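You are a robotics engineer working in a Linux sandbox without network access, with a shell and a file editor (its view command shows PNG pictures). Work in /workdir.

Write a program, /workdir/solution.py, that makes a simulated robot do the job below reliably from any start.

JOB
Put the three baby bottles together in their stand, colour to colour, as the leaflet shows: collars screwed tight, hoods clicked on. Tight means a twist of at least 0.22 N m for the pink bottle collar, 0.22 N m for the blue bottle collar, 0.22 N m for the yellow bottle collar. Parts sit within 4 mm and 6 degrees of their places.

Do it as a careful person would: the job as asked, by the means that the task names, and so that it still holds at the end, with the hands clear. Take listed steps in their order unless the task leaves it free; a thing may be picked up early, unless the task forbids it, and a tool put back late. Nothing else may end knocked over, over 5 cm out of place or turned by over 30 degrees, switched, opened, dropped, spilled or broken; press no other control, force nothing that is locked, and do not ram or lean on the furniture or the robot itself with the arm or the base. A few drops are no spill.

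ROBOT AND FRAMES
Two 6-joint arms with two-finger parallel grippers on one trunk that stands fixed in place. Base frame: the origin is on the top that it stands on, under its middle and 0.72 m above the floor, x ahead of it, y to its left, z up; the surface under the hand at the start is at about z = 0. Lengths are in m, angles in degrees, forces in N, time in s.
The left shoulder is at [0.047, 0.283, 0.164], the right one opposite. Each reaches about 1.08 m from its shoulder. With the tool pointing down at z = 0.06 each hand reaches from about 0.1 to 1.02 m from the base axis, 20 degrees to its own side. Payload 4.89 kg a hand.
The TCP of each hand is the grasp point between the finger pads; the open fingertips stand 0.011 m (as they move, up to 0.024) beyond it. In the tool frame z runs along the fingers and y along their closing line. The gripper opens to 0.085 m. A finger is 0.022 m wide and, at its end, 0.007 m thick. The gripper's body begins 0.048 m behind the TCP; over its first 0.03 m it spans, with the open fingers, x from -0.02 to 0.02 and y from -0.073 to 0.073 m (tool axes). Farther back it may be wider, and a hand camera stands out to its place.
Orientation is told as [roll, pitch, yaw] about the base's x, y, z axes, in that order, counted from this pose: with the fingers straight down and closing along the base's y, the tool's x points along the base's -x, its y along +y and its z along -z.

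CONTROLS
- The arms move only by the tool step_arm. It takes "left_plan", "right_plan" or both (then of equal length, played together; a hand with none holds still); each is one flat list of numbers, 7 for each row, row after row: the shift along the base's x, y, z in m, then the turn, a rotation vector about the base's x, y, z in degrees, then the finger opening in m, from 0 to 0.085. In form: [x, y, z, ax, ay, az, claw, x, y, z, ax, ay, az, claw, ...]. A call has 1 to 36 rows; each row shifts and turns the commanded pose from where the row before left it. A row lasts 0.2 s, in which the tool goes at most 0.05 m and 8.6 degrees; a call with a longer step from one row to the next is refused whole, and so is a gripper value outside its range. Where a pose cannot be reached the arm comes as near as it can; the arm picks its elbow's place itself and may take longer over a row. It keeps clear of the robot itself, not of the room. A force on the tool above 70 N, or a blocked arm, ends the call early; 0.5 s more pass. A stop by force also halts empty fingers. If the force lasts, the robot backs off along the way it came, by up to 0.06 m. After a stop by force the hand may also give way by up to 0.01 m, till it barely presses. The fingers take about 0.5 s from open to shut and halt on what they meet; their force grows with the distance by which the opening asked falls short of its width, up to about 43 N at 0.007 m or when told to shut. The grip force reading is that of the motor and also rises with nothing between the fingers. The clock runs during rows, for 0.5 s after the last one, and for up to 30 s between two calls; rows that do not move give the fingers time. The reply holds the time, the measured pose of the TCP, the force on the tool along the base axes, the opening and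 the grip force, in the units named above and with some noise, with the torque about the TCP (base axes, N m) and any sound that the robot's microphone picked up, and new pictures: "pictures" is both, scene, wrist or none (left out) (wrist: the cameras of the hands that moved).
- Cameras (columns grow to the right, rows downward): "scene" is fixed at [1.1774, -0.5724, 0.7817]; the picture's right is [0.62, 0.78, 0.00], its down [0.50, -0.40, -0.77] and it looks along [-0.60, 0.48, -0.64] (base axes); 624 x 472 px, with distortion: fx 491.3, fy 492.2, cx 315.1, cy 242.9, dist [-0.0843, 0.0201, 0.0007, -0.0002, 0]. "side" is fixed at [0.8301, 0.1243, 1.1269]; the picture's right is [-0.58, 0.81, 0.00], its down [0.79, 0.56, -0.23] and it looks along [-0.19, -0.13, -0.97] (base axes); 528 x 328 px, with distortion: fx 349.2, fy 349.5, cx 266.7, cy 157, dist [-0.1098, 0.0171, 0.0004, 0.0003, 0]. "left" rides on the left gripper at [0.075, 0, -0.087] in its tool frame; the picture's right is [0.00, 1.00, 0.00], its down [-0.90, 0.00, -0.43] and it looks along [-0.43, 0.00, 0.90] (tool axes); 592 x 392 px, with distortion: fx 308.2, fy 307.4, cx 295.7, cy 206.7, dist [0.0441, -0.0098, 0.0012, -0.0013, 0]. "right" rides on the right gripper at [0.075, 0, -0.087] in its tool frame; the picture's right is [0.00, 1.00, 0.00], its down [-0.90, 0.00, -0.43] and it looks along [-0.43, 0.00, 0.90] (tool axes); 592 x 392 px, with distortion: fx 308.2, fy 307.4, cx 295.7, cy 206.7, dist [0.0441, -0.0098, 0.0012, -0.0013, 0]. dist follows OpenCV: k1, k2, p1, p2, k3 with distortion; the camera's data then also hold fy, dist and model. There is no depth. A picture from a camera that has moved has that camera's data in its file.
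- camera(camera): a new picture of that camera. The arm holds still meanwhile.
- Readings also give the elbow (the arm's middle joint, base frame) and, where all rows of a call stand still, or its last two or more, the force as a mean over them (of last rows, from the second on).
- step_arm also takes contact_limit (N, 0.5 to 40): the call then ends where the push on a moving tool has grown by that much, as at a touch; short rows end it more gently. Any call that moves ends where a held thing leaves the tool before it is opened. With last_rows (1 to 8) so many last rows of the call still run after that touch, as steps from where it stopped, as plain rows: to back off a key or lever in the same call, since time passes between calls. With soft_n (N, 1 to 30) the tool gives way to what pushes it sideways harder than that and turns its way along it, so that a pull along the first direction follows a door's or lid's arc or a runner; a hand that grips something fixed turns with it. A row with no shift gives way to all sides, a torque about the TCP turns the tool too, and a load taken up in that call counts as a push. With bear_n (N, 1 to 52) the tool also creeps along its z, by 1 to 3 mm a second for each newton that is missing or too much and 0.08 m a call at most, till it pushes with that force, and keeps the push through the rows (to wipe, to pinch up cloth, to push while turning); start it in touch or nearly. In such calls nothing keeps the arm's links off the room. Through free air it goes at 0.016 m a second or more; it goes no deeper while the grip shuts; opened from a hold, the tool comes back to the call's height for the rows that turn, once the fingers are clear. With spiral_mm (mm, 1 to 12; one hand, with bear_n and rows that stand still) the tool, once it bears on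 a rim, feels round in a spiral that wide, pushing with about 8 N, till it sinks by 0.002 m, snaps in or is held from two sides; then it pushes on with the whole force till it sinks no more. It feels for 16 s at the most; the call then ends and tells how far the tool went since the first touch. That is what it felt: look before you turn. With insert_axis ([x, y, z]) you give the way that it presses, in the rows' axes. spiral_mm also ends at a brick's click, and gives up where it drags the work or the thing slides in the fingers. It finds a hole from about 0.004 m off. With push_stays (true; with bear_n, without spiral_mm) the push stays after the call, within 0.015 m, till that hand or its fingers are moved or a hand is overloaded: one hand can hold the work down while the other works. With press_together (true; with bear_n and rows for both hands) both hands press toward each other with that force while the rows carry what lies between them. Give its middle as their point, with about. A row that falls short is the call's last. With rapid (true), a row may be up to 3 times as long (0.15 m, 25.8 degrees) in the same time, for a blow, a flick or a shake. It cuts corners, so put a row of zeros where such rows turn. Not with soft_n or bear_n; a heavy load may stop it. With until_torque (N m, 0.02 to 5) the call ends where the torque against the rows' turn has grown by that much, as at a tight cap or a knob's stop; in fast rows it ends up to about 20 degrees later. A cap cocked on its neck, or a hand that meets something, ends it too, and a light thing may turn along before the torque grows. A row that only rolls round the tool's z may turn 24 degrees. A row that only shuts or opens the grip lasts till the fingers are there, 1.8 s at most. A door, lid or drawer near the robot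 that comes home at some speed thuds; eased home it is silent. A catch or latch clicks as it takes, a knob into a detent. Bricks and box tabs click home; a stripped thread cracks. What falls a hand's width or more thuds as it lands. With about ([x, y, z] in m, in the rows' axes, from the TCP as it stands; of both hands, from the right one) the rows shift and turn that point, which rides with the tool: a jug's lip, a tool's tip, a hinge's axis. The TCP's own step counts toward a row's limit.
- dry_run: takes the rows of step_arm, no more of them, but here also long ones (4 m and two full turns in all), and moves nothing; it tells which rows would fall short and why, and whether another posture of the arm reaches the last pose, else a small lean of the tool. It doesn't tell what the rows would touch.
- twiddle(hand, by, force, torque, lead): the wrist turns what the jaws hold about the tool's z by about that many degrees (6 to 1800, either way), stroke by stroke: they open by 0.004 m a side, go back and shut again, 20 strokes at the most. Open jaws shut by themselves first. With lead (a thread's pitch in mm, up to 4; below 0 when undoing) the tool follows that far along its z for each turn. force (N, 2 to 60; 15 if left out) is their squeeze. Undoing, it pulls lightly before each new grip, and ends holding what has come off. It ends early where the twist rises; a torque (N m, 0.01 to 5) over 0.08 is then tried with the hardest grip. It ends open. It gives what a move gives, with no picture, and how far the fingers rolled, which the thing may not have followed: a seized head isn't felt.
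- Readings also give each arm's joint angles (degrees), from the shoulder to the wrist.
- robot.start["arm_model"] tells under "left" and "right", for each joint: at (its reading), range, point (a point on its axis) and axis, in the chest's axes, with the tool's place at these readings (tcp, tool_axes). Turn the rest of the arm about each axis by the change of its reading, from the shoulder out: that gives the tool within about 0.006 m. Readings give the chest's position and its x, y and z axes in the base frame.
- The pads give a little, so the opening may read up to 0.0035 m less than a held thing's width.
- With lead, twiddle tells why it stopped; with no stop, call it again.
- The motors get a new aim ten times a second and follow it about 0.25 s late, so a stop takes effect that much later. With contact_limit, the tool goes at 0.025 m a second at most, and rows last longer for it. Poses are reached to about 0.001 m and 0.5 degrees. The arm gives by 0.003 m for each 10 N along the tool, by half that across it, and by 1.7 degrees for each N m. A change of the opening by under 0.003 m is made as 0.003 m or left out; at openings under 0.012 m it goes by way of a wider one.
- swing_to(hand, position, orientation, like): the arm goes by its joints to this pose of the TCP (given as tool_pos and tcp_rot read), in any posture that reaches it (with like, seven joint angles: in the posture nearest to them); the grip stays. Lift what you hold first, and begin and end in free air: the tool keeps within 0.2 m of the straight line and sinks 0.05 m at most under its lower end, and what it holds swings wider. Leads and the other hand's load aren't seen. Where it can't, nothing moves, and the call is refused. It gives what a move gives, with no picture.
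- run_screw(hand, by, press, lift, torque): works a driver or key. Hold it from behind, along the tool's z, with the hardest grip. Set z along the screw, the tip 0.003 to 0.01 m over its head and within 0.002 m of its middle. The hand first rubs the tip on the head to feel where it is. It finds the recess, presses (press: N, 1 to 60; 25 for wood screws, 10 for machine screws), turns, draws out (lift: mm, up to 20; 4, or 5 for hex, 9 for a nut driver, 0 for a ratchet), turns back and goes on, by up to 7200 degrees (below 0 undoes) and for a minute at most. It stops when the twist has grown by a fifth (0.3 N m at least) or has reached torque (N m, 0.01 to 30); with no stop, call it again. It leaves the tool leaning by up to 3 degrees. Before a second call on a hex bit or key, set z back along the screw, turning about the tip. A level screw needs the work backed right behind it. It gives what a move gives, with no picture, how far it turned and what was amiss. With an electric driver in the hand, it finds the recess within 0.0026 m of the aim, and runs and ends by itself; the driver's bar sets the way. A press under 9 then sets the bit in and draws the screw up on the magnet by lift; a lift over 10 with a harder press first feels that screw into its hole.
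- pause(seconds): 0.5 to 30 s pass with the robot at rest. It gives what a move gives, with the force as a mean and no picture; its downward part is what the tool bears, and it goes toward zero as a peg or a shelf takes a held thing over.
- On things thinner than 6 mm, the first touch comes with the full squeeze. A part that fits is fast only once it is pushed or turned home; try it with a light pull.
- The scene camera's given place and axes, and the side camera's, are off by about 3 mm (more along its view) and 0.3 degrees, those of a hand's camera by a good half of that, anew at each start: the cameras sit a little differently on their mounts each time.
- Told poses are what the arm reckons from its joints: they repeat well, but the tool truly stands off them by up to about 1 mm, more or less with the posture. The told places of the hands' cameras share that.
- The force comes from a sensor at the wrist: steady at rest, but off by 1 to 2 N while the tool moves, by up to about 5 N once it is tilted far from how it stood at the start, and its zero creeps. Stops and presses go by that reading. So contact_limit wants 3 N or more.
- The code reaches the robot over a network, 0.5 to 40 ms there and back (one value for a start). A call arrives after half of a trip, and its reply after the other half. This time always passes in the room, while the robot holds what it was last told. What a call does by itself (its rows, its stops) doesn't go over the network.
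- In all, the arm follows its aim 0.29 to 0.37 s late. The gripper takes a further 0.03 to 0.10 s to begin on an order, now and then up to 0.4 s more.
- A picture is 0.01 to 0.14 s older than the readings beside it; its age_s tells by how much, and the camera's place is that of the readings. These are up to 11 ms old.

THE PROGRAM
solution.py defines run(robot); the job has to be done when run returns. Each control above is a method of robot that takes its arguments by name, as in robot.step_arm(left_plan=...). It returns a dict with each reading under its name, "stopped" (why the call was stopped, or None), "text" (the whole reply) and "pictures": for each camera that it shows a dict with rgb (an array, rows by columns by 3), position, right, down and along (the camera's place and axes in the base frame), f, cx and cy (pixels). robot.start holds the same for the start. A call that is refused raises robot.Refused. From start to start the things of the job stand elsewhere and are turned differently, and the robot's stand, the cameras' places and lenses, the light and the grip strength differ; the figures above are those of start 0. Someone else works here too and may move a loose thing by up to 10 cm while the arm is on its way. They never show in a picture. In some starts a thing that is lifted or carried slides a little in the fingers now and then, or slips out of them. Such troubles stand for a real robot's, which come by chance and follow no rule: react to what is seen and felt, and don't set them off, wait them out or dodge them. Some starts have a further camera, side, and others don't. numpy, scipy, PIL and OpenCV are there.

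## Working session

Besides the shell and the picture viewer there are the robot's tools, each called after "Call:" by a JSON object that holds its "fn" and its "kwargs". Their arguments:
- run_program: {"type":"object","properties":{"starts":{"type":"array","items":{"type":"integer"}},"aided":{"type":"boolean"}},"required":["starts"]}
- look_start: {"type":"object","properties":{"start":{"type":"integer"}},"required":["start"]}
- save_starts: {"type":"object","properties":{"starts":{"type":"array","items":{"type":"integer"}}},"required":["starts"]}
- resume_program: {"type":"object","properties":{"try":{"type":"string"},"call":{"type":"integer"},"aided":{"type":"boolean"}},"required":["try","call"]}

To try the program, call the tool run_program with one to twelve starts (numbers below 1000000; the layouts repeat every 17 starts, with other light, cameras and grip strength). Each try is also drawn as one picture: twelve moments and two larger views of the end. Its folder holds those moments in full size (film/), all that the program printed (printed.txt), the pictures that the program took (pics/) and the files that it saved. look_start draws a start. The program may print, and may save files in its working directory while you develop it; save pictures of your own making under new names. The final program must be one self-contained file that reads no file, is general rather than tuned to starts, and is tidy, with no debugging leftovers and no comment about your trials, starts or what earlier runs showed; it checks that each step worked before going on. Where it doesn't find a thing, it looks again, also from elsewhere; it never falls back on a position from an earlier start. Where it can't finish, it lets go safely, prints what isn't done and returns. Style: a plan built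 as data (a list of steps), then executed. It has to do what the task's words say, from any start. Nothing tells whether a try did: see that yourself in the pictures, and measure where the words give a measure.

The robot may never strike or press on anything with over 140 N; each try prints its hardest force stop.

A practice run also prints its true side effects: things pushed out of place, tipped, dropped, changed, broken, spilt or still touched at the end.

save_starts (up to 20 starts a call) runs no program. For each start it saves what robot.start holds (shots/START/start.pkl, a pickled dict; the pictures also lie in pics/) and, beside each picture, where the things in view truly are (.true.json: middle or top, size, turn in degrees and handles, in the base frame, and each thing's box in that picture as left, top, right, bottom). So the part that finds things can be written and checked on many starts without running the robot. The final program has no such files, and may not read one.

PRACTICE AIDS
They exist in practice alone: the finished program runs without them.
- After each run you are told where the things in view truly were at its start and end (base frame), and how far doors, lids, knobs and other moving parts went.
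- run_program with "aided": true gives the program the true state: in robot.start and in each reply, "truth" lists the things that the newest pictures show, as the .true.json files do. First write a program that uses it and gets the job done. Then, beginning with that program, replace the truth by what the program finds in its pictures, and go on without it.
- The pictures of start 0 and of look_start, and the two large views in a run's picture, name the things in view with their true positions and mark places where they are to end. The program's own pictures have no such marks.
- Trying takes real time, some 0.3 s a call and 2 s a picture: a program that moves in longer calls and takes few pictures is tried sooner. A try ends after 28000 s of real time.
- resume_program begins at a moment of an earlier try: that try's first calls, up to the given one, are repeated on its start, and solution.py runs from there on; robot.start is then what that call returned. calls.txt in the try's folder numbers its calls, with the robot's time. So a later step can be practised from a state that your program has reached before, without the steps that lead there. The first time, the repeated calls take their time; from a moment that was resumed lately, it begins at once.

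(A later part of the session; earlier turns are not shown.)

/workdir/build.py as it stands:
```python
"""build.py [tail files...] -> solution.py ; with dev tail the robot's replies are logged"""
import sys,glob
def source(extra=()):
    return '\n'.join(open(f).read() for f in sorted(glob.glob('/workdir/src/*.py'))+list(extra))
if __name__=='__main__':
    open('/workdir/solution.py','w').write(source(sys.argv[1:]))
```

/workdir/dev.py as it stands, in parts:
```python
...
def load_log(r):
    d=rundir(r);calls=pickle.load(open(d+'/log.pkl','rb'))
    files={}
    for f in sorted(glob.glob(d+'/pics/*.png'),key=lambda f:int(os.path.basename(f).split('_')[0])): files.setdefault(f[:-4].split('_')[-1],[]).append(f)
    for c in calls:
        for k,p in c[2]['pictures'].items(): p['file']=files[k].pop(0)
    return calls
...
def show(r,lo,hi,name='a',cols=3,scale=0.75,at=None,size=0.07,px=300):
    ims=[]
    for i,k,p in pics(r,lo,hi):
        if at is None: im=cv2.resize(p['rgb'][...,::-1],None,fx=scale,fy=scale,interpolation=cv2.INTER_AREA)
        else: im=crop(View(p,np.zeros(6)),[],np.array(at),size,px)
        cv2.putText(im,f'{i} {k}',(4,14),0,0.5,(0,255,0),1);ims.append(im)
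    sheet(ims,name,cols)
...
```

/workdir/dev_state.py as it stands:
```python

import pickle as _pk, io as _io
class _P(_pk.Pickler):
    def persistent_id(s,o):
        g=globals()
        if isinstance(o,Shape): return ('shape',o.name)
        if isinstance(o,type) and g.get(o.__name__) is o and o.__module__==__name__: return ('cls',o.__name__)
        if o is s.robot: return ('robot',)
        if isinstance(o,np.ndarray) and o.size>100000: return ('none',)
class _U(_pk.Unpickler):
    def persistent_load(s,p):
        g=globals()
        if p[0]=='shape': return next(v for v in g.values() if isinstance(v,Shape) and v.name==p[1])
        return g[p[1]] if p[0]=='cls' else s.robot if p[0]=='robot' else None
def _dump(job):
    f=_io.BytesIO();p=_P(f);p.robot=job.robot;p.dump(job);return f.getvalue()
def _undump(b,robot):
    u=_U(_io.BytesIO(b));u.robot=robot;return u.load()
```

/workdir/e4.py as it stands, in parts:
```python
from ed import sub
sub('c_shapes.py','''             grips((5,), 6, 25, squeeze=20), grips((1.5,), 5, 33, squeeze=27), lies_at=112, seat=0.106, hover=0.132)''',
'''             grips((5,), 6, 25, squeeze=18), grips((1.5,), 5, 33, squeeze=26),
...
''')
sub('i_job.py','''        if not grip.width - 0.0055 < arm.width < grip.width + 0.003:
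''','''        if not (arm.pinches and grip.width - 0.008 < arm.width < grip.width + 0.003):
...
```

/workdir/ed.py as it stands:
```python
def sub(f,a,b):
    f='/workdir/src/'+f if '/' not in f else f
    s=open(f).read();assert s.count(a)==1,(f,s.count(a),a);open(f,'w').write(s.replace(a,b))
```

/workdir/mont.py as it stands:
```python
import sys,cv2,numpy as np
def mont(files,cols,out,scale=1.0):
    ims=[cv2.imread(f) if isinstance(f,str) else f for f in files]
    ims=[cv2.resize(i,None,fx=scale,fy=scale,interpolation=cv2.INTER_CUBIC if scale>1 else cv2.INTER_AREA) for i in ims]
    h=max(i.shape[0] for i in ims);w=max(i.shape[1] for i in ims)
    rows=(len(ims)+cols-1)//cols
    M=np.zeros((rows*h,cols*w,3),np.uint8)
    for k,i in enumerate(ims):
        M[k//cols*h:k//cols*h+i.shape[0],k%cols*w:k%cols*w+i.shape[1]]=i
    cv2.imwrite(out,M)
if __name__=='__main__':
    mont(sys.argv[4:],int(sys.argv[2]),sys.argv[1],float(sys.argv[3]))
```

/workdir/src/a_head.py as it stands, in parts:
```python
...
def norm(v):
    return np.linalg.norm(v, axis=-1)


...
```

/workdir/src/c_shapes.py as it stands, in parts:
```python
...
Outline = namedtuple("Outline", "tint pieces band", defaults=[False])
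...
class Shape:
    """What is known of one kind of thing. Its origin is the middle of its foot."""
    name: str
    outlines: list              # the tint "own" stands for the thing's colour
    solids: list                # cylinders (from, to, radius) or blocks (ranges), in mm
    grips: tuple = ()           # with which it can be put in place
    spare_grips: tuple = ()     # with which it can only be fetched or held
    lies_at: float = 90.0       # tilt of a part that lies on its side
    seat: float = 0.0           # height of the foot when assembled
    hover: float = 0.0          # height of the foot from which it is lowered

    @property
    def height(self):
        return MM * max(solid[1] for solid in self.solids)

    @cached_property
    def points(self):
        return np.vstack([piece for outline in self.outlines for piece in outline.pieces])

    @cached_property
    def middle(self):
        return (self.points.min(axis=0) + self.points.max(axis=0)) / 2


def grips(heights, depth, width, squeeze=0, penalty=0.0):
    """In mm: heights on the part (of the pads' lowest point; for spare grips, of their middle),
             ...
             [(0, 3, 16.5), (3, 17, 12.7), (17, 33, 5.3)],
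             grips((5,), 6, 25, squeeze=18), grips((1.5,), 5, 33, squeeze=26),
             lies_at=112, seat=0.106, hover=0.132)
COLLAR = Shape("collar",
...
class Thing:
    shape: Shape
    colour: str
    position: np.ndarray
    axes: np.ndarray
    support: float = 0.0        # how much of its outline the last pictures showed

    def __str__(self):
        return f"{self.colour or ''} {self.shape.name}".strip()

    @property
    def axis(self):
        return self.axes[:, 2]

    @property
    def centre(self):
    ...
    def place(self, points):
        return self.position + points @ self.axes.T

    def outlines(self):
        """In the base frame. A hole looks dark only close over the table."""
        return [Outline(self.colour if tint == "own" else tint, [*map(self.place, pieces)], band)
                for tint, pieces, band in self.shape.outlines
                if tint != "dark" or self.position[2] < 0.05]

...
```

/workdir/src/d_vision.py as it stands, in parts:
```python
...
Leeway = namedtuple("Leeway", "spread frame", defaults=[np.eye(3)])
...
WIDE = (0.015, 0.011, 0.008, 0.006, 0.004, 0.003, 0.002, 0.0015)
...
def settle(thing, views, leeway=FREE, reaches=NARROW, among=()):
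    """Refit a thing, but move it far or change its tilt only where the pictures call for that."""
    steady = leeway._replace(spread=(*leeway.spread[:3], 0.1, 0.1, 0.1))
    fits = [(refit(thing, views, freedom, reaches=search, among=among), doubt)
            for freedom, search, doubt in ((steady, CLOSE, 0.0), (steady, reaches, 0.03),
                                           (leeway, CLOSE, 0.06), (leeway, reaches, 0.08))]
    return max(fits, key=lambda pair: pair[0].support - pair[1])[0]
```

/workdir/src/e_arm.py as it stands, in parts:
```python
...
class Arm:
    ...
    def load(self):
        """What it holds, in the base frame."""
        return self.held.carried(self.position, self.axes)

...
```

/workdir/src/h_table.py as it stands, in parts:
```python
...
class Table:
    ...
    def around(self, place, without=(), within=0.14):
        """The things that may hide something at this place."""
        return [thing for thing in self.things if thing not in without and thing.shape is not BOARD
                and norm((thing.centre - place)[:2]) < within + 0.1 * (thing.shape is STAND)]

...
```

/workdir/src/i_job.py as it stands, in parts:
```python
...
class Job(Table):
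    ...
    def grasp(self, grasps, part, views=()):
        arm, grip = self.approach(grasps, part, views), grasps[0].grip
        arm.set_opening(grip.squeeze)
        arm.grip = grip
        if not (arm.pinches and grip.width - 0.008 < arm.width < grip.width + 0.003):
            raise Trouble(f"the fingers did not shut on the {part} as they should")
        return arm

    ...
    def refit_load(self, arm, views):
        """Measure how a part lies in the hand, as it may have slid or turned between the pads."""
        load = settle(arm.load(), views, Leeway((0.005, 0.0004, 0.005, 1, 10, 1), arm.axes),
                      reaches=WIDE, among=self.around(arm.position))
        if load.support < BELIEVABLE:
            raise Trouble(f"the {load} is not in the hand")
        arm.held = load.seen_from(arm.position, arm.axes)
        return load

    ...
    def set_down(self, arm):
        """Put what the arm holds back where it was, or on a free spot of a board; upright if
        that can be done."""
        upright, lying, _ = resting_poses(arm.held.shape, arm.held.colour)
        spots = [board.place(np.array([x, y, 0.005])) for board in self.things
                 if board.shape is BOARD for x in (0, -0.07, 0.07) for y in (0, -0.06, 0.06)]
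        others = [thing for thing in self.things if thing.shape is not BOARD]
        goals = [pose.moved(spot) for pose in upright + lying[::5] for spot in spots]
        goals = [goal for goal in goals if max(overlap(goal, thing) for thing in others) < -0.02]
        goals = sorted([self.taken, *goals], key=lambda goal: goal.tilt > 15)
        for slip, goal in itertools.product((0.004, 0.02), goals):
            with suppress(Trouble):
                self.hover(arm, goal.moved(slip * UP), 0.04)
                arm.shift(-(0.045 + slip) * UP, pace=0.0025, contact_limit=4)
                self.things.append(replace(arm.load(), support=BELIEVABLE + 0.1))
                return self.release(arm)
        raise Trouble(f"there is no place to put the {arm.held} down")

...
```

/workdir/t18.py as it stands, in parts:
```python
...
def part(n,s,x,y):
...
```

Call:
{"fn": "resume_program", "kwargs": {"try": "027_start1", "call": 294, "aided": true}}

```text
start 1: the program ran to its end; ended at 713 s after 69 calls; force stops 0; side effects: none; picture: runs/029_start1/film.png
truly, at the start (base frame, m): bottle stand middle [0.464, -0.016, 0.011], turned 87.0 degrees; pink feeding bottle middle [0.319, -0.206, 0.025], turned 91.0 degrees; vent tube middle [0.491, -0.384, 0.021], turned 5.0 degrees; bottle teat middle [0.583, -0.367, 0.027], turned 68.0 degrees; blue feeding bottle middle [0.413, -0.389, 0.059], turned 90.0 degrees; vent tube middle [0.538, -0.262, 0.021], turned -88.0 degrees; bottle teat middle [0.548, -0.196, 0.027], turned 18.0 degrees; yellow feeding bottle middle [0.428, -0.283, 0.059], turned 59.0 degrees; vent tube middle [0.624, -0.438, 0.04], turned 43.0 degrees; bottle teat middle [0.624, -0.168, 0.021], turned 42.0 degrees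; pink bottle collar middle [0.637, 0.253, 0.02], turned 42.0 degrees; pink bottle hood middle [0.354, 0.257, 0.029], turned -87.0 degrees; blue bottle collar middle [0.566, 0.398, 0.016], turned 150.0 degrees; blue bottle hood middle [0.504, 0.236, 0.031], turned 20.0 degrees; yellow bottle collar middle [0.573, 0.159, 0.02], turned -24.0 degrees; yellow bottle hood middle [0.456, 0.363, 0.031], turned 115.0 degrees
truly, at the end (base frame, m): bottle stand middle [0.464, -0.016, 0.011], turned 87.0 degrees; pink feeding bottle middle [0.454, -0.099, 0.054], turned 146.0 degrees; vent tube middle [0.454, -0.1, 0.079], turned -34.0 degrees; bottle teat middle [0.459, -0.015, 0.123], turned 105.0 degrees; blue feeding bottle middle [0.459, -0.015, 0.054], turned 110.0 degrees; vent tube middle [0.458, -0.016, 0.079], turned -6.0 degrees; bottle teat middle [0.454, -0.1, 0.123], turned 29.0 degrees; yellow feeding bottle middle [0.463, 0.07, 0.054], turned 100.0 degrees; vent tube middle [0.463, 0.069, 0.079], turned 94.0 degrees; bottle teat middle [0.583, -0.156, 0.01], turned 56.0 degrees; pink bottle collar middle [0.637, 0.253, 0.02], turned 42.0 degrees; pink bottle hood middle [0.354, 0.257, 0.029], turned -87.0 degrees; blue bottle collar middle [0.566, 0.398, 0.016], turned 150.0 degrees; blue bottle hood middle [0.504, 0.236, 0.031], turned 20.0 degrees; yellow bottle collar middle [0.573, 0.159, 0.02], turned -24.0 degrees; yellow bottle hood middle [0.456, 0.363, 0.031], turned 115.0 degrees
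start [ 622.6 -165.4   35.4] 0.0432 0.1  ([0.624, -0.168, 0.021], 21)
(18,)
  shut [ 622.5 -165.1   35.9] 0.0204 7.8 ): the held thing left the tool; ([0.624, -0.168, 0.021], 21)
  lift [ 622.3 -164.9   93.6] 0.018 0.0 ): the held thing left the tool; ([0.587, -0.15, 0.009], 113)
(27, 24, 21, 18)
  shut [ 586.  -147.2   27.2] 0.0296 0.3 ): the held thing left the tool; ([0.587, -0.149, 0.01], 118)
  shut [ 585.6 -147.1   27.1] 0.0272 11.6  ([0.587, -0.148, 0.009], 117)
  shut [ 585.6 -147.1   27.2] 0.0248 21.3  ([0.587, -0.148, 0.009], 118)
  shut [ 585.3 -147.2   27.3] 0.0236 32.1  ([0.587, -0.148, 0.009], 118)
  lift [ 585.9 -146.8   86.8] 0.0236 32.3  ([0.588, -0.148, 0.069], 118)
(20,)
  shut [ 587.8 -146.2   26.8] 0.0245 24.3  ([0.588, -0.149, 0.009], 119)
  lift [ 587.1 -146.7   82. ] 0.0245 24.3  ([0.587, -0.15, 0.064], 119)
(26, 20)
  shut [ 586.8 -147.2   27.1] 0.0269 13.0  ([0.588, -0.151, 0.009], 117)
  shut [ 586.7 -146.9   27.2] 0.024 22.3  ([0.587, -0.15, 0.009], 118)
  lift [ 585.4 -147.    82.2] 0.0245 23.3  ([0.586, -0.151, 0.065], 117)
(18,)
  shut [ 585.6 -148.8   27. ] 0.0236 32.3  ([0.586, -0.152, 0.009], 119)
  lift [ 584.6 -149.5   82.6] 0.0236 32.4  ([0.585, -0.153, 0.065], 119)
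(27, 24, 21, 18)
  shut [ 586.1 -150.5   27.2] 0.0272 9.3  ([0.587, -0.154, 0.01], 118)
  shut [ 585.9 -150.3   27.1] 0.0264 11.9  ([0.586, -0.154, 0.009], 118)
  shut [ 585.7 -150.2   27.1] 0.0248 19.3  ([0.586, -0.153, 0.009], 118)
  shut [ 585.6 -150.    27.1] 0.0236 32.1  ([0.586, -0.153, 0.009], 118)
  lift [ 584.6 -150.5   81.5] 0.0236 32.0  ([0.585, -0.154, 0.064], 118)
(20,)
  shut [ 584.5 -151.2   27.1] 0.0245 23.6  ([0.585, -0.154, 0.009], 119)
  lift [ 583.2 -151.6   82.1] 0.0245 23.6  ([0.584, -0.155, 0.064], 119)
(26, 20)
  shut [ 585.6 -152.8   27.1] 0.0275 6.3  ([0.586, -0.156, 0.01], 117)
  shut [ 585.1 -152.4   27.1] 0.024 22.0  ([0.586, -0.155, 0.009], 118)
  lift [ 583.3 -152.6   82.1] 0.0245 23.1  ([0.584, -0.155, 0.064], 117)
(26, 21)
  shut [ 585.6 -153.    27.3] 0.0281 5.4  ([0.586, -0.156, 0.01], 117)
  shut [ 585.1 -152.9   27.1] 0.0248 17.7  ([0.586, -0.156, 0.009], 118)
  lift [ 583.7 -152.7   81.8] 0.0248 19.1  ([0.584, -0.156, 0.064], 117)
(22,)
  shut [ 584.5 -153.    27.7] 0.0248 15.3  ([0.583, -0.155, 0.008], 118)
  lift [ 583.3 -153.6   81.7] 0.0252 16.4  ([0.582, -0.156, 0.062], 118)
```

```bash
cd /workdir && cat > e6.py <<'E'
import numpy as np
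def run(robot):
    side='right'
    def go(rows,say='',**k):
        r=robot.step_arm(**{side+'_plan':np.ravel(rows).tolist()},**k)
        t=[t for t in r.get('truth',[]) if 'teat' in t['name']]
        p=np.array(r[side+'_tool_pos']);t=min(t,key=lambda t:np.linalg.norm((t['centre']-p)[:2]),default=None)
        if say: print(say,r[side+'_gripper_width'],r[side+'_gripper_force'],(r['stopped'] or '')[34:60],t and (t['centre'],t['tilt']) if k else '',end=' ')
        return p,t
    p0,t0=go([[0,0,0,0,0,0,0.043]]*2,'start',pictures='wrist')
    for seq in [(27,24,21,18),(26,20),(27,23,19),(20,),(27,24,21),(27,24,21,18,15),(27,24,21,18,15,12),(27,24,21,18),(26,20),(27,23,19),(20,),(18,),(18,)]:
        print();print(seq,end=' ')
        for o in seq:
            o/=1e3
            go([[0,0,0,0,0,0,o]]*2,'|')
        p,t=go([[0,0,.01,0,0,0,o]]*6,'  lift',pictures='wrist')
        if t['centre'][2]>0.05:
            go([[*((p0-p)/8),0,0,0,o]]*8)
            p,t=go([[0,0,0,0,0,0,0.043]]*2,pictures='wrist')
        else: p,t=go([[0,0,0,0,0,0,0.043]]*2,pictures='wrist')
        if t['tilt']>10: break
        p0=p0+(np.array(t['centre'])-t0['centre'])*[1,1,0];t0=t
        go([[*((p0-p)*[1,1,0]),0,0,0,0.043]])
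        go([[*((p0-p)*[0,0,1]/8),0,0,0,0.043]]*8)
E
cp e6.py solution.py
```

```text
(no output)
```

Call:
{"fn": "resume_program", "kwargs": {"try": "027_start1", "call": 212, "aided": true}}

```text
start 1: the program ran to its end; ended at 600 s after 101 calls; force stops 0; side effects: none; picture: runs/030_start1/film.png
truly, at the start (base frame, m): bottle stand middle [0.464, -0.016, 0.011], turned 87.0 degrees; pink feeding bottle middle [0.319, -0.206, 0.025], turned 91.0 degrees; vent tube middle [0.491, -0.384, 0.021], turned 5.0 degrees; bottle teat middle [0.583, -0.367, 0.027], turned 68.0 degrees; blue feeding bottle middle [0.413, -0.389, 0.059], turned 90.0 degrees; vent tube middle [0.538, -0.262, 0.021], turned -88.0 degrees; bottle teat middle [0.548, -0.196, 0.027], turned 18.0 degrees; yellow feeding bottle middle [0.428, -0.283, 0.059], turned 59.0 degrees; vent tube middle [0.624, -0.438, 0.04], turned 43.0 degrees; bottle teat middle [0.624, -0.168, 0.021], turned 42.0 degrees; pink bottle collar middle [0.637, 0.253, 0.02], turned 42.0 degrees; pink bottle hood middle [0.354, 0.257, 0.029], turned -87.0 degrees; blue bottle collar middle [0.566, 0.398, 0.016], turned 150.0 degrees; blue bottle hood middle [0.504, 0.236, 0.031], turned 20.0 degrees; yellow bottle collar middle [0.573, 0.159, 0.02], turned -24.0 degrees; yellow bottle hood middle [0.456, 0.363, 0.031], turned 115.0 degrees
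truly, at the end (base frame, m): bottle stand middle [0.464, -0.016, 0.011], turned 87.0 degrees; pink feeding bottle middle [0.454, -0.099, 0.054], turned 146.0 degrees; vent tube middle [0.454, -0.1, 0.079], turned -34.0 degrees; bottle teat middle [0.584, -0.368, 0.027], turned 78.0 degrees; blue feeding bottle middle [0.459, -0.016, 0.054], turned 110.0 degrees; vent tube middle [0.459, -0.016, 0.079], turned -5.0 degrees; bottle teat middle [0.548, -0.196, 0.027], turned 18.0 degrees; yellow feeding bottle middle [0.463, 0.07, 0.054], turned 100.0 degrees; vent tube middle [0.463, 0.069, 0.079], turned 94.0 degrees; bottle teat middle [0.624, -0.168, 0.021], turned 43.0 degrees; pink bottle collar middle [0.637, 0.253, 0.02], turned 42.0 degrees; pink bottle hood middle [0.354, 0.257, 0.029], turned -87.0 degrees; blue bottle collar middle [0.566, 0.398, 0.016], turned 150.0 degrees; blue bottle hood middle [0.504, 0.236, 0.031], turned 20.0 degrees; yellow bottle collar middle [0.573, 0.159, 0.02], turned -24.0 degrees; yellow bottle hood middle [0.456, 0.363, 0.031], turned 115.0 degrees
start 0.0432 0.1  ([0.583, -0.367, 0.027], 0) 
(27, 24, 21, 18) | 0.0272 0.1   | 0.0248 0.9   | 0.0224 3.5  held thing left the tool;  | 0.0201 15.0  held thing left the tool;    lift 0.0196 8.1  ([0.583, -0.367, 0.087], 0) 
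(26, 20) | 0.026 0.0   | 0.0219 4.8  held thing left the tool;    lift 0.0207 5.1  ([0.583, -0.367, 0.087], 0) 
(27, 23, 19) | 0.0272 0.0   | 0.0236 0.6  held thing left the tool;  | 0.0207 9.8  held thing left the tool;    lift 0.0192 0.1  held thing left the tool; ([0.583, -0.366, 0.027], 0) 
(20,) | 0.0213 5.6  held thing left the tool;    lift 0.0213 4.4  ([0.583, -0.366, 0.086], 0) 
(27, 24, 21) | 0.0269 0.1   | 0.024 1.1   | 0.0219 2.1  held thing left the tool;    lift 0.0219 2.2  ([0.583, -0.366, 0.087], 0) 
(27, 24, 21, 18, 15) | 0.0272 0.0   | 0.0245 0.3   | 0.0224 10.4  held thing left the tool;  | 0.0204 12.0  held thing left the tool;  | 0.018 14.4     lift 0.018 14.6  ([0.583, -0.367, 0.087], 0) 
(27, 24, 21, 18, 15, 12) | 0.0272 0.0   | 0.0245 0.4   | 0.0219 5.0  held thing left the tool;  | 0.0201 10.8  held thing left the tool;  | 0.018 14.8   | 0.0172 21.1     lift 0.0172 21.5  ([0.583, -0.367, 0.087], 0) 
(27, 24, 21, 18) | 0.0272 0.1   | 0.0245 0.4   | 0.0224 2.0  held thing left the tool;  | 0.0204 15.0  held thing left the tool;    lift 0.0196 6.6  ([0.583, -0.367, 0.087], 0) 
(26, 20) | 0.026 0.0   | 0.0207 4.0  held thing left the tool;    lift 0.0207 3.7  ([0.583, -0.368, 0.087], 0) 
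(27, 23, 19) | 0.0269 0.1   | 0.0231 1.1   | 0.0207 9.0  held thing left the tool;    lift 0.0201 6.0  ([0.584, -0.368, 0.087], 0) 
(20,) | 0.0207 3.8     lift 0.0207 3.8  ([0.584, -0.368, 0.087], 0) 
(18,) | 0.0201 5.4     lift 0.0201 5.7  ([0.584, -0.368, 0.086], 0) 
(18,) | 0.0207 15.4  held thing left the tool;    lift 0.0196 6.3  ([0.584, -0.368, 0.087], 0)
```

```bash
cd /workdir && ls runs/030_start1/pics | grep png | tr '\n' ' '; python3 - <<'E'
import cv2,glob,numpy as np
fs=sorted(glob.glob('runs/030_start1/pics/*right.png'))
ims=[cv2.resize(cv2.imread(fs[k])[150:392,176:416],None,fx=1.3,fy=1.3) for k in (0,1,3,11,13,14) if k<len(fs)]
cv2.imwrite('v/a.png',np.vstack([np.hstack(ims[:3]),np.hstack(ims[3:6])]))
E
```

```text
248_right.png 254_right.png 256_right.png 261_right.png 263_right.png 270_right.png 271_right.png 275_right.png 277_right.png 283_right.png 286_right.png 294_right.png 296_right.png 306_right.png 308_right.png 315_right.png 317_right.png 323_right.png 325_right.png 331_right.png 333_right.png 337_right.png 339_right.png 344_right.png 346_right.png 350_right.png 352_right.png 
```

View /workdir/v/a.png

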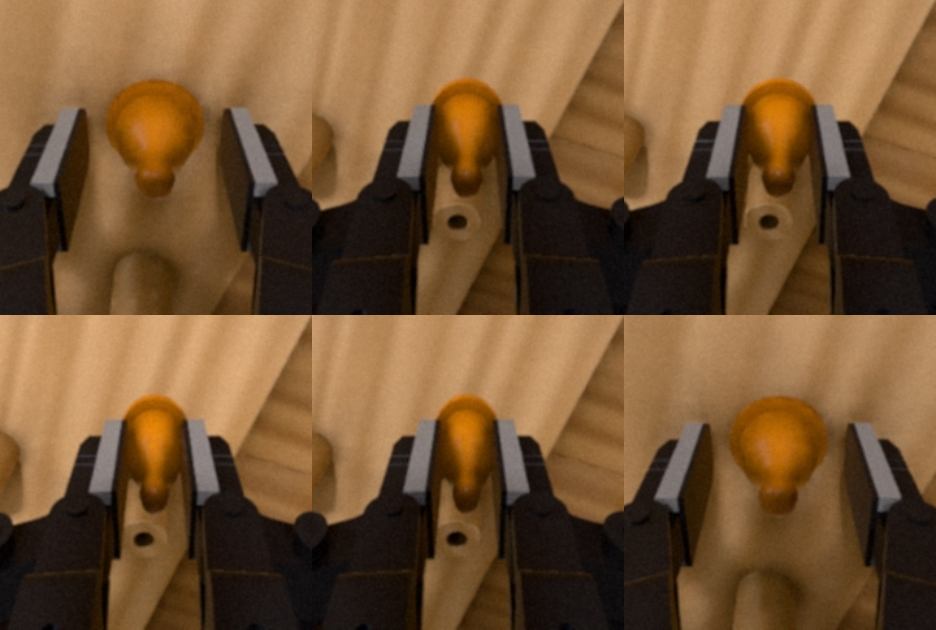

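```bash
cd /workdir && python3 - <<'E'
from ed import sub
sub('c_shapes.py',"""    hover: float = 0.0          # height of the foot from which it is lowered
""","""    hover: float = 0.0          # height of the foot from which it is lowered
    give: float = 0.0           # share by which it is squashed in a firm grip
""")
sub('c_shapes.py',"""grips((5,), 6, 25, squeeze=18), grips((1.5,), 5, 33, squeeze=26),
             lies_at=112, seat=0.106, hover=0.132)""","""grips((5,), 6, 25, squeeze=14), grips((1.5,), 5, 33, squeeze=20),
             lies_at=112, seat=0.106, hover=0.132, give=0.3)""")
sub('c_shapes.py',"""    support: float = 0.0        # how much of its outline the last pictures showed
""","""    support: float = 0.0        # how much of its outline the last pictures showed
    pinch: tuple = (0, 0, 0)    # the line along which fingers squeeze it, in its own frame
""")
sub('c_shapes.py',"""        return [Outline(self.colour if tint == "own" else tint, [*map(self.place, pieces)], band)
                for tint, pieces, band in self.shape.outlines""","""        squash = np.eye(3) - self.shape.give * np.outer(self.pinch, self.pinch)
        return [Outline(self.colour if tint == "own" else tint,
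                        [self.place(piece @ squash) for piece in pieces], band)
                for tint, pieces, band in self.shape.outlines""")
sub('i_job.py',"""        load = settle(arm.load(), views, Leeway((0.005, 0.0004, 0.005, 1, 10, 1), arm.axes),
                      reaches=WIDE, among=self.around(arm.position))""","""        load = settle(replace(arm.load(), pinch=arm.held.axes[1]), views,
                      Leeway((0.005, 0.0004, 0.005, 1, 10, 1), arm.axes), reaches=WIDE,
                      among=self.around(arm.position))""")
sub('i_job.py',"""        if not (arm.pinches and grip.width - 0.008 < arm.width < grip.width + 0.003):""","""        least = (1 - part.shape.give) * grip.width - 0.008
        if not (arm.pinches and least < arm.width < grip.width + 0.003):""")
sub('i_job.py',"""replace(arm.load(), support=BELIEVABLE + 0.1))""","""replace(arm.load(), support=BELIEVABLE + 0.1, pinch=(0, 0, 0)))""")
E
cat src/d_vision.py | sed -n 150,350p; cat > t38.py <<'E'
from dev import *
L=load_log('027_start13');print(L[224][2]['text'][:1500])
E
python3 t38.py; grep -n -A12 "^\[379\]" runs/027_start13/trace.txt | cut -c1-200
```

```text
        shows = (facing > 0.05) & (np.abs(widths) > 2)
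        return rims[shows], (normals * np.sign(widths)[..., None])[shows]

    def trace(self, outline, alike=()):
        """Points along an outline, with their normals in the picture. It does not show against
        its own pieces, or against others that are alike in tint."""
        if outline.band:
            points, normals = self.trace_band(np.array(outline.pieces))
        else:
            points, normals = map(np.vstack, zip(*map(self.trace_piece, outline.pieces)))
            alike = [*outline.pieces, *alike]
        beyond = self.flatten(points) + 1.5 * normals
        shows = np.full(len(points), self.local(np.vstack(outline.pieces))[:, 2].min() > 0.02)
        for _, corners, _, outward in map(self.hull, alike):
            shows &= (beyond @ outward.T > dot(corners, outward)).any(axis=1)
        return points[shows], normals[shows]

    def edges(self, outline, reach, solids, alike):
        """For the points of an outline that these solids do not hide: how many pixels farther
        out the edge of its tint lies, within this reach (m), and how distinct that edge is."""
        points, normals = self.trace(outline, alike)
        pixels = self.project(points)
        seen = self.sees(points, pixels)
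        if solids and seen.any():
            rays = points[:, None] + RAY_STEPS * unit(self.position - points)[:, None]
            seen &= clearance(rays, 0.0, solids, floor=-1.0, horizon=0.0) > -0.001
        if seen.sum() < 4:
            return None
        points, normals, pixels = points[seen], normals[seen], pixels[seen]
        scale = self.focal[0] / np.median(self.local(points)[:, 2])
        span = int(np.clip(reach * scale, 2, 24))
        steps = np.arange(-span - 3, span + 4)
        rgb = self.sample(pixels[:, None] + steps[:, None] * normals[:, None])
        unlike = unlikeness(rgb, outline.tint, weakest=0.35)
        contrast = np.maximum(np.clip((unlike[:, 4:] - unlike[:, :-4]) / 0.2, 0, 1),
                              shine := glare(rgb[:, :-4], rgb[:, 4:]) * (outline.tint == "yellow"))
        slope = norm(rgb[:, 3:-1] - rgb[:, 1:-3])
        merit = contrast * np.sqrt(slope) * np.exp(-0.5 * (steps[2:-2] / (span + 1)) ** 2)
        rows, best = np.arange(len(points)), 1 + merit[:, 1:-1].argmax(axis=1)
        before, peak, after = ((contrast * slope)[rows, best + k] for k in (-1, 0, 1))
        nudge = 0.5 * (after - before) / np.maximum(2 * peak - before - after, 1e-3)
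        likeness = (np.clip(2 - unlikeness(rgb[rows, best], outline.tint) / 0.14, 0, 1)
                    if outline.tint in TINTS else np.ones(len(rows)))
        return Edges(points, normals, steps[2 + best] + np.clip(nudge, -1, 1), contrast[rows, best],
                     np.maximum(likeness, shine[rows, best]), span, max(MM * scale, 1.0))


class Volume:
    """The tints that several views agree on, in a grid of points over the table."""

    def __init__(self, views, step, levels, low=TABLE[0], high=TABLE[1]):
        self.step, self.levels, self.low = step, np.asarray(levels), np.asarray(low)
        grid = np.stack(np.meshgrid(*(np.arange(a, b, step) for a, b in zip(low, high)), [0],
                                    indexing="ij"), axis=-1)[:, :, 0].astype(np.float32)
        self.counts = np.zeros((len(levels), *grid.shape[:2]), np.float32)
        self.shares = {tint: self.counts.copy() for tint in (*TINTS, "dark", "light")}
        for view in views:
            evidence = view.evidence()
            for level, height in enumerate(levels):
                points = grid + height * UP
                pixels = view.project(points)
                seen = view.sees(points, pixels)
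                self.counts[level] += seen
                for tint, image in evidence.items():
                    self.shares[tint][level] += seen * view.sample(pixels, image)
        for share in self.shares.values():
            share /= self.counts + 0.5

    def on_table(self, place):
        """Whether this place was seen more than once, and with wood all round it."""
        ring = place[:2] + 0.055 * heading(np.arange(0, 360, 15.0))[:, :2]
        cells = np.clip(np.round((ring - self.low) / self.step).astype(int), 0,
                        np.array(self.counts.shape[1:]) - 1)
        return (self.shares["wood"][0][tuple(cells.T)].mean() > 0.36
                and self.counts[0][tuple(cells.T)].mean() > 1.3)

    def score(self, marks):
        """How well marks (tint, weight, points) fit when shifted to each place of the grid."""
        total = np.zeros(self.counts.shape[1:], np.float32)
        rows, columns = total.shape
        for tint, weight, points in marks:
            levels = np.abs(points[:, 2:] - self.levels).argmin(axis=1)
            for level, (i, j) in zip(levels, np.round(points[:, :2] / self.step).astype(int)):
                total[max(-i, 0):rows - max(i, 0), max(-j, 0):columns - max(j, 0)] += (
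                    self.shares[tint][level, max(i, 0):rows + min(i, 0),
                                      max(j, 0):columns + min(j, 0)] * (weight / len(points)))
        return total

    def search(self, things, marks_of, apart, least):
        """Good places for any of these poses of a thing, best first."""
        scores = np.array([self.score(marks_of(thing)) for thing in things])
        best = scores.max(axis=0)
        peaks = np.argwhere((best == ndimage.maximum_filter(best, int(2 * apart / self.step) + 1))
                            & (best > least))
        peaks = sorted(peaks, key=lambda peak: -best[tuple(peak)])[:30]
        return [replace(things[scores[:, i, j].argmax()], support=best[i, j])
                .moved([*(self.low + self.step * np.array([i, j])), 0]) for i, j in peaks]


# ---------------------------------------------------------------------------- fitting shapes

# How far a pose may be from its guess: along, then about, the three axes of a frame.
Leeway = namedtuple("Leeway", "spread frame", defaults=[np.eye(3)])
FREE = Leeway((0.03, 0.03, 0.012, 25, 25, 25))
LEVEL = Leeway((0.03, 0.03, 0.0003, 0.1, 0.1, 15))
STACKED = Leeway((0.002, 0.002, 0.0003, 0.1, 0.1, 0.1))
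LEANING = Leeway((0.03, 0.03, 0.002, 0.5, 0.5, 15))
MOUNT_SPREAD = np.array([0.003, 0.003, 0.003, 0.3, 0.3, 0.3])
VIEW_SPREAD = 0.0007
CLOSE = (0.004, 0.003, 0.002, 0.0015)       # how far edges are sought, round by round
NARROW = (0.008, 0.006, 0.004, 0.002, 0.0015)
WIDE = (0.015, 0.011, 0.008, 0.006, 0.004, 0.003, 0.002, 0.0015)


def pose_error(thing, guess, frame):
    spin = Rotation.from_matrix(thing.axes @ guess.axes.T).as_rotvec(degrees=True)
    return np.append((thing.centre - guess.centre) @ frame, spin @ frame)


def edge_slopes(view, edges, centre, frame):
    """How the edges' offsets change with a thing's shift and turn, and with the view's mount."""
    local = view.local(edges.points)
    pull = edges.normals * view.focal / local[:, 2:]
    pull = np.column_stack([pull, -dot(pull, local[:, :2]) / local[:, 2]])
    push = pull @ view.axes.T
    pose = np.hstack([push @ frame, np.radians(np.cross(edges.points - centre, push)) @ frame])
    return pose, push, -np.hstack([pull, np.radians(np.cross(local, pull))])


def support_of(hits, outlines):
    """The share of points that lie on an edge; each of a thing's outlines has to show."""
    counts = np.bincount(outlines)
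    shares = (np.bincount(outlines, hits) + 1) / (counts + 2)
    return np.prod(shares ** (counts / max(len(hits), 1))) * len(hits) / (len(hits) + 8)


def fit(guesses, leeways, views, reaches=NARROW, among=(), calibrate=False):
    """Move things till their outlines lie on the edges in the views. They may hide each other,
    or be hidden by the things they are among. Each view may be off by a little of its own;
    with calibrate, the mount that the views share is fitted as well."""
    things = list(guesses)
    first_view, size = 6 * len(things), 6 * len(things) + 3 * len(views) + 6
    spreads = np.concatenate([*(leeway.spread for leeway in leeways),
                              [VIEW_SPREAD] * 3 * len(views),
                              MOUNT_SPREAD * (1 if calibrate else 1e-4)])
    shifts = np.zeros((len(views), 3))
    for reach in reaches:
        columns = []
        for t, thing in enumerate(things):
            others = [other for other in (*things, *among) if other is not thing]
            solids = [solid for other in others for solid in other.obstacles()]
            backdrop = [outline for other in others for outline in other.outlines()]
            for (v, view), (o, outline) in itertools.product(enumerate(views),
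                                                             enumerate(thing.outlines())):
                alike = [piece for tint, pieces, band in backdrop for piece in pieces
                         if tint == outline.tint and not band]
                edges = view.edges(outline._replace(pieces=[p + shifts[v] for p in outline.pieces]),
                                   reach, solids, alike)
                if edges is not None:
                    rows, own = np.zeros((len(edges.points), size)), first_view + 3 * v
                    rows[:, 6 * t:6 * t + 6], rows[:, own:own + 3], rows[:, -6:] = edge_slopes(
                        view, edges, thing.centre, leeways[t].frame)
                    columns.append((rows * spreads, *np.broadcast_arrays(*edges[2:], t, o)))
        if not columns:
            return [replace(thing, support=0.0) for thing in guesses]
        slopes, gaps, strength, likeness, spans, blur, owners, outlines = map(np.concatenate,
                                                                              zip(*columns))
        errors = np.concatenate([*(pose_error(thing, guess, leeway.frame) for thing, guess, leeway
                                   in zip(things, guesses, leeways)), shifts.ravel(),
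                                 views[0].mount * calibrate])
        change = np.zeros(size)
        for tolerance in (0.6, 0.4, 0.25, 0.25):
            misfit = (gaps - slopes @ change) / np.maximum(tolerance * spans, 0.7)
            trust = strength * (0.3 + 0.7 * likeness) / (blur * (1 + misfit ** 2)) ** 2
            change = np.linalg.solve(slopes.T @ (trust[:, None] * slopes) + np.eye(size),
                                     slopes.T @ (trust * gaps) - errors / spreads)
        hits = strength * likeness * np.exp(-0.5 * ((gaps - slopes @ change) / blur) ** 2)
        change *= spreads
        things = [replace(thing.moved(leeway.frame @ step[:3], turn(leeway.frame @ step[3:])),
                          support=support_of(hits[owners == t], outlines[owners == t]))
                  for t, (thing, leeway, step)
                  in enumerate(zip(things, leeways, change[:first_view].reshape(-1, 6)))]
        shifts += change[first_view:-6].reshape(-1, 3)
        if calibrate:
            views[0].mount += change[-6:]
            for view in views:
                view.follow_mount()
    return things


def refit(thing, views, leeway=FREE, **options):
    return fit([thing], [leeway], views, **options)[0]


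def settle(thing, views, leeway=FREE, reaches=NARROW, among=()):
    """Refit a thing, but move it far or change its tilt only where the pictures call for that."""
    steady = leeway._replace(spread=(*leeway.spread[:3], 0.1, 0.1, 0.1))
    fits = [(refit(thing, views, freedom, reaches=search, among=among), doubt)
            for freedom, search, doubt in ((steady, CLOSE, 0.0), (steady, reaches, 0.03),
                                           (leeway, CLOSE, 0.06), (leeway, reaches, 0.08))]
    return max(fits, key=lambda pair: pair[0].support - pair[1])[0]
time_s: 441.9
left_tool_pos: [0.2899, 0.2657, 0.4558]
left_tcp_rot: [0.2, 0.0, -5.0]
left_ft_force: [0.8, 0.0, -0.3]
left_wrist_torque: [-0.01, 0.13, -0.02]
left_gripper_width: 0.0852
left_gripper_force: 0.3
left_joint angles: [5.2, -30.0, 0.0, 95.0, 65.0, 90.2, 0.3]
left_elbow: [-0.1521, 0.432, 0.5319]
right_tool_pos: [0.2407, -0.3378, 0.1475]
right_tcp_rot: [0.1, 29.5, -44.9]
right_ft_force: [-0.8, -1.4, -0.7]
right_wrist_torque: [0.18, -0.07, -0.1]
right_gripper_width: 0.0852
right_gripper_force: 0.0
right_joint angles: [-30.9, -33.6, 0.0, 140.1, 77.8, 83.1, 12.2]
right_elbow: [-0.1381, -0.2932, 0.5179]
right hand out of reach, approached as far as the arm can: row 9 (row 9: the arm would meet the robot's body; short by 0.011 m and 1.0 degrees)
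right joints allow a turn about the tool's z of: [0.0, -60.0]
chest position: [-0.0, -0.0001, 0.164]
chest axes: [[1.0, 0.0, 0.0], [0.0, 1.0, 0.0], [0.0, 0.0, 1.0]]
343:[379] > align right blue
344-      fit refit_load 1 blue collar [386.9, 78.5, 164.4] t0.2 s0.83 d[-0.8, 0.9, 1.1]
345-      fit refit_load 1 blue collar [386.9, 78.5, 164.4] t0.2 s0.83 d[-0.8, 0.9, 1.1]
346-      fit refit_load 1 blue collar [387.3, 78.0, 163.9] t1.0 s0.82 d[-0.5, 0.6, 0.7]
347-      fit refit_load 1 blue collar [387.3, 78.0, 163.9] t1.0 s0.82 d[-0.5, 0.6, 0.7]
348-      fit follow_stand 1 stand [390.6, 76.3, 0.0] t0.2 s0.47 d[-0.5, 1.6, 0.0]
349-      fit refit_stacked 1 teat [386.1, 80.1, 106.0] t0.0 s0.25 d[-0.8, 0.9, -0.0]
350-[380] !! align the teat is not in its place
351-[380] !! put the teat is not in its place
352-[380] > recover collar blue
353-[380] > let_go
354-[382] > set_down right
355-[387] > check_stack blue collar
```

```bash
cd /workdir && cat src/b_kin.py; cat > t38.py <<'E'
from dev import *
show('027_start13',379,380,cols=2,scale=1)
E
python3 t38.py
```

```text
# ---------------------------------------------------------------------------- the robot's shape

FULL_OPEN = 0.085
CAMERA_AT = np.array([0.075, 0.0, -0.087])
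MAST = (Cylinder(np.array([-0.01, 0.0, 0.0]), UP, 0.06, 0.15),
        Capsule(np.array([-0.01, 0.0, 0.1]), np.array([-0.01, 0.0, 1.0]), 0.04))


def fingertip(width):
    """How far the fingertips stand beyond the TCP at this opening."""
    return 0.0105 + np.sqrt(0.0571 ** 2 - (width / 2 - 0.0049) ** 2) - 0.043


def finger_shapes(width, side):
    """Points on one finger, and spheres along its linkage, as rows of x, y, z, radius."""
    inner, tip = width / 2, fingertip(width)
    pad = [(x, y, tip - back, 0) for back in (0, 0.009, 0.018, 0.028, 0.0375)
           for x in (-0.011, 0, 0.011) for y in (inner, inner + 0.0075)]
    pad += [(x, inner + 0.0135, tip - back, 0) for back in (0.005, 0.016, 0.027, 0.0375)
            for x in (-0.009, 0, 0.009)]
    elbow = (0.056 + 0.07 * width, -0.058 - 0.25 * width)
    chain = np.array([(inner + 0.009, tip - 0.046), (inner + 0.024, tip - 0.046), elbow,
                      (0.035, -0.08)])
    path = np.vstack([np.linspace(a, b, n, endpoint=False)
                      for a, b, n in zip(chain, chain[1:], (1, 5, 2))])
    links = [(x, y, z, 0.009) for y, z in path for x in (-0.007, 0.007)]
    links += [(x, y, z, 0.007) for y, z in np.linspace(chain[0], (0.015, -0.06), 4)[1:]
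              for x in (-0.012, 0.012)]
    return np.array(pad) * [1, side, 1, 1], np.array(links) * [1, side, 1, 1]


def hand_spheres(width):
    """The whole hand in the tool frame, as rows of x, y, z, radius."""
    palm = [(x, y, -0.055, 0.008) for x in (-0.01, 0.01) for y in (-0.014, 0, 0.014)]
    palm += [(0, y, z, 0.017) for y in (-0.024, 0, 0.024) for z in (-0.07, -0.09)]
    collar = [(*(0.027 * heading(a)[:2]), -0.109, 0.014) for a in range(0, 360, 45)]
    camera = [(0.079, 0, -0.096, 0.025), (0.05, 0, -0.113, 0.012),
              (-0.04, 0, -0.088, 0.021), (-0.04, 0, -0.105, 0.021)]
    fingers = [shape for side in (-1, 1) for shape in finger_shapes(width, side)]
    return np.vstack(fingers + [palm, collar, camera])


class Chain:
    """Kinematics of one arm, elbow up. A posture is: heading, lean of the upper arm, bend of
    the elbow, dip of the wrist, swing of the tool and its spin. Postures may be stacked."""

    LOW = np.array([-150.0, -55.0, 12.0, -95.0, 16.0, -171.0])
    HIGH = np.array([150.0, 100.0, 158.0, 130.0, 164.0, 171.0])
    SPHERES_PER_LINK = (8, 22, 4, 14, 5, 5, 6)
    KNUCKLE = 0.072     # radius of the forearm's thick end

    def __init__(self, model, chest):
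        point = np.array(model["point"]) + chest
        across = np.array(model["axis"][1])
        offset = (point - point[0]) @ across
        flat = point - offset[:, None] * across
        tool_z = np.array(model["axis"][6])
        tcp = np.array(model["tcp"]) + chest
        self.base = point[0]
        self.shoulder_offset, self.wrist_offset = offset[1], offset[5]
        self.upper, self.fore = norm(flat[3] - flat[1]), norm(flat[4] - flat[3])
        self.wrist = abs((tcp - point[5]) @ np.array(model["axis"][5]))
        self.hand = abs((tcp - point[5]) @ tool_z)

    def solve(self, position, axes):
        """Postures for tool poses; rows of NaN where a pose is out of reach."""
        tool_x, tool_z = axes[..., 0], axes[..., 2]
        centre = position - self.hand * tool_z - self.base
        with np.errstate(invalid="ignore"):
            head = np.degrees(np.arctan2(centre[..., 1], centre[..., 0])
                              - np.arcsin(self.wrist_offset / norm(centre[..., :2])))
            ahead, across = heading(head), heading(head + 90)
            link = unit(np.cross(tool_z, across))
            out = dot(centre - self.wrist * link, ahead)
            high = (centre - self.wrist * link)[..., 2]
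            bend = np.arccos((out ** 2 + high ** 2 - self.upper ** 2 - self.fore ** 2)
                             / (2 * self.upper * self.fore))
        lean = np.arctan2(out, high) - np.arctan2(self.fore * np.sin(bend),
                                                  self.upper + self.fore * np.cos(bend))
        dip = np.arctan2(-link[..., 2], dot(link, ahead))
        spin = np.arctan2(-dot(tool_x, np.cross(tool_z, link)), -dot(tool_x, link))
        return np.stack([head, np.degrees(lean), np.degrees(bend), np.degrees(dip),
                         angle_between(tool_z, across), np.degrees(spin)], axis=-1)

    def slack(self, posture):
        """Degrees left to the nearest joint limit; negative beyond it or out of reach."""
        pitch = posture[..., 1] + posture[..., 2] - posture[..., 3]
        slack = np.minimum(np.minimum(posture - self.LOW, self.HIGH - posture).min(axis=-1),
                           np.minimum(pitch + 55, 260 - pitch))
        return np.nan_to_num(slack, nan=-1.0)

    def frames(self, posture):
        """The tool's position and axes, and the links as capsules."""
        head, lean, bend, dip, swing, spin = np.moveaxis(np.radians(posture)[..., None], -2, 0)
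        ahead, across = heading(posture[..., 0]), heading(posture[..., 0] + 90)
        elbow = self.base + self.upper * (np.sin(lean) * ahead + np.cos(lean) * UP)
        first = elbow + self.fore * (np.sin(lean + bend) * ahead + np.cos(lean + bend) * UP)
        link = np.cos(dip) * ahead - np.sin(dip) * UP
        second = first + self.wrist_offset * across
        third = second + self.wrist * link
        z = np.cos(swing) * across + np.sin(swing) * np.cross(across, link)
        x = -np.cos(spin) * link - np.sin(spin) * np.cross(z, link)
        side = self.shoulder_offset * across
        links = (Capsule(self.base + 0 * side, self.base + 1.15 * side, 0.06),
                 Capsule(self.base + side, elbow + side, 0.05),
                 Capsule(elbow + 1.15 * side, elbow, 0.064),
                 Capsule(elbow, first, 0.046),
                 Capsule(first - 0.15 * side, second, 0.048),
                 Capsule(second - 0.02 * link, third, 0.048),
                 Capsule(third - 0.02 * z, third + (self.hand - 0.128) * z, 0.044))
        return third + self.hand * z, np.stack([x, np.cross(z, x), z], axis=-1), links

    def pedestal(self):
        return Cylinder(self.base * [1, 1, 0], UP, 0.078, 0.23)

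    def link_spheres(self, links, which):
        links, counts = links[which], self.SPHERES_PER_LINK[which]
        centres = [np.linspace(link.start, link.end, count, axis=-2)
                   for link, count in zip(links, counts)]
        return np.concatenate(centres, axis=-2), np.repeat([link.radius for link in links], counts)

    def upper_clearance(self, links, obstacles):
        """The upper arm's place is known so well that its gap counts several times over."""
        return 4 * (clearance(*self.link_spheres(links, slice(2)), obstacles) - 0.002)

    def clearance(self, posture, spheres, obstacles, floor=0.0):
        """Least gap of the arm, with these spheres on its tool, to the room and to itself."""
        position, axes, links = self.frames(posture)
        hand = position[:, None] + spheres[:, :3] @ np.swapaxes(axes, 1, 2)
        raised = np.maximum(floor, 0.012)       # the links also keep off the boards
        gap = np.min([clearance(hand, spheres[:, 3], [*obstacles, self.pedestal()], floor),
                      clearance(*self.link_spheres(links, slice(2, None)), obstacles, raised),
                      clearance(links[3].end[:, None], self.KNUCKLE, obstacles, 0.012),
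                      self.upper_clearance(links, obstacles)], axis=0)
        bulky = spheres[:, 3] > 0.0085
        for link in links[:2] + links[3:5]:
            own = Capsule(link.start[:, None], link.end[:, None], link.radius)
            gap = np.minimum(gap, (own.distance(hand[:, bulky]) - spheres[bulky, 3]).min(axis=1))
        return gap
```

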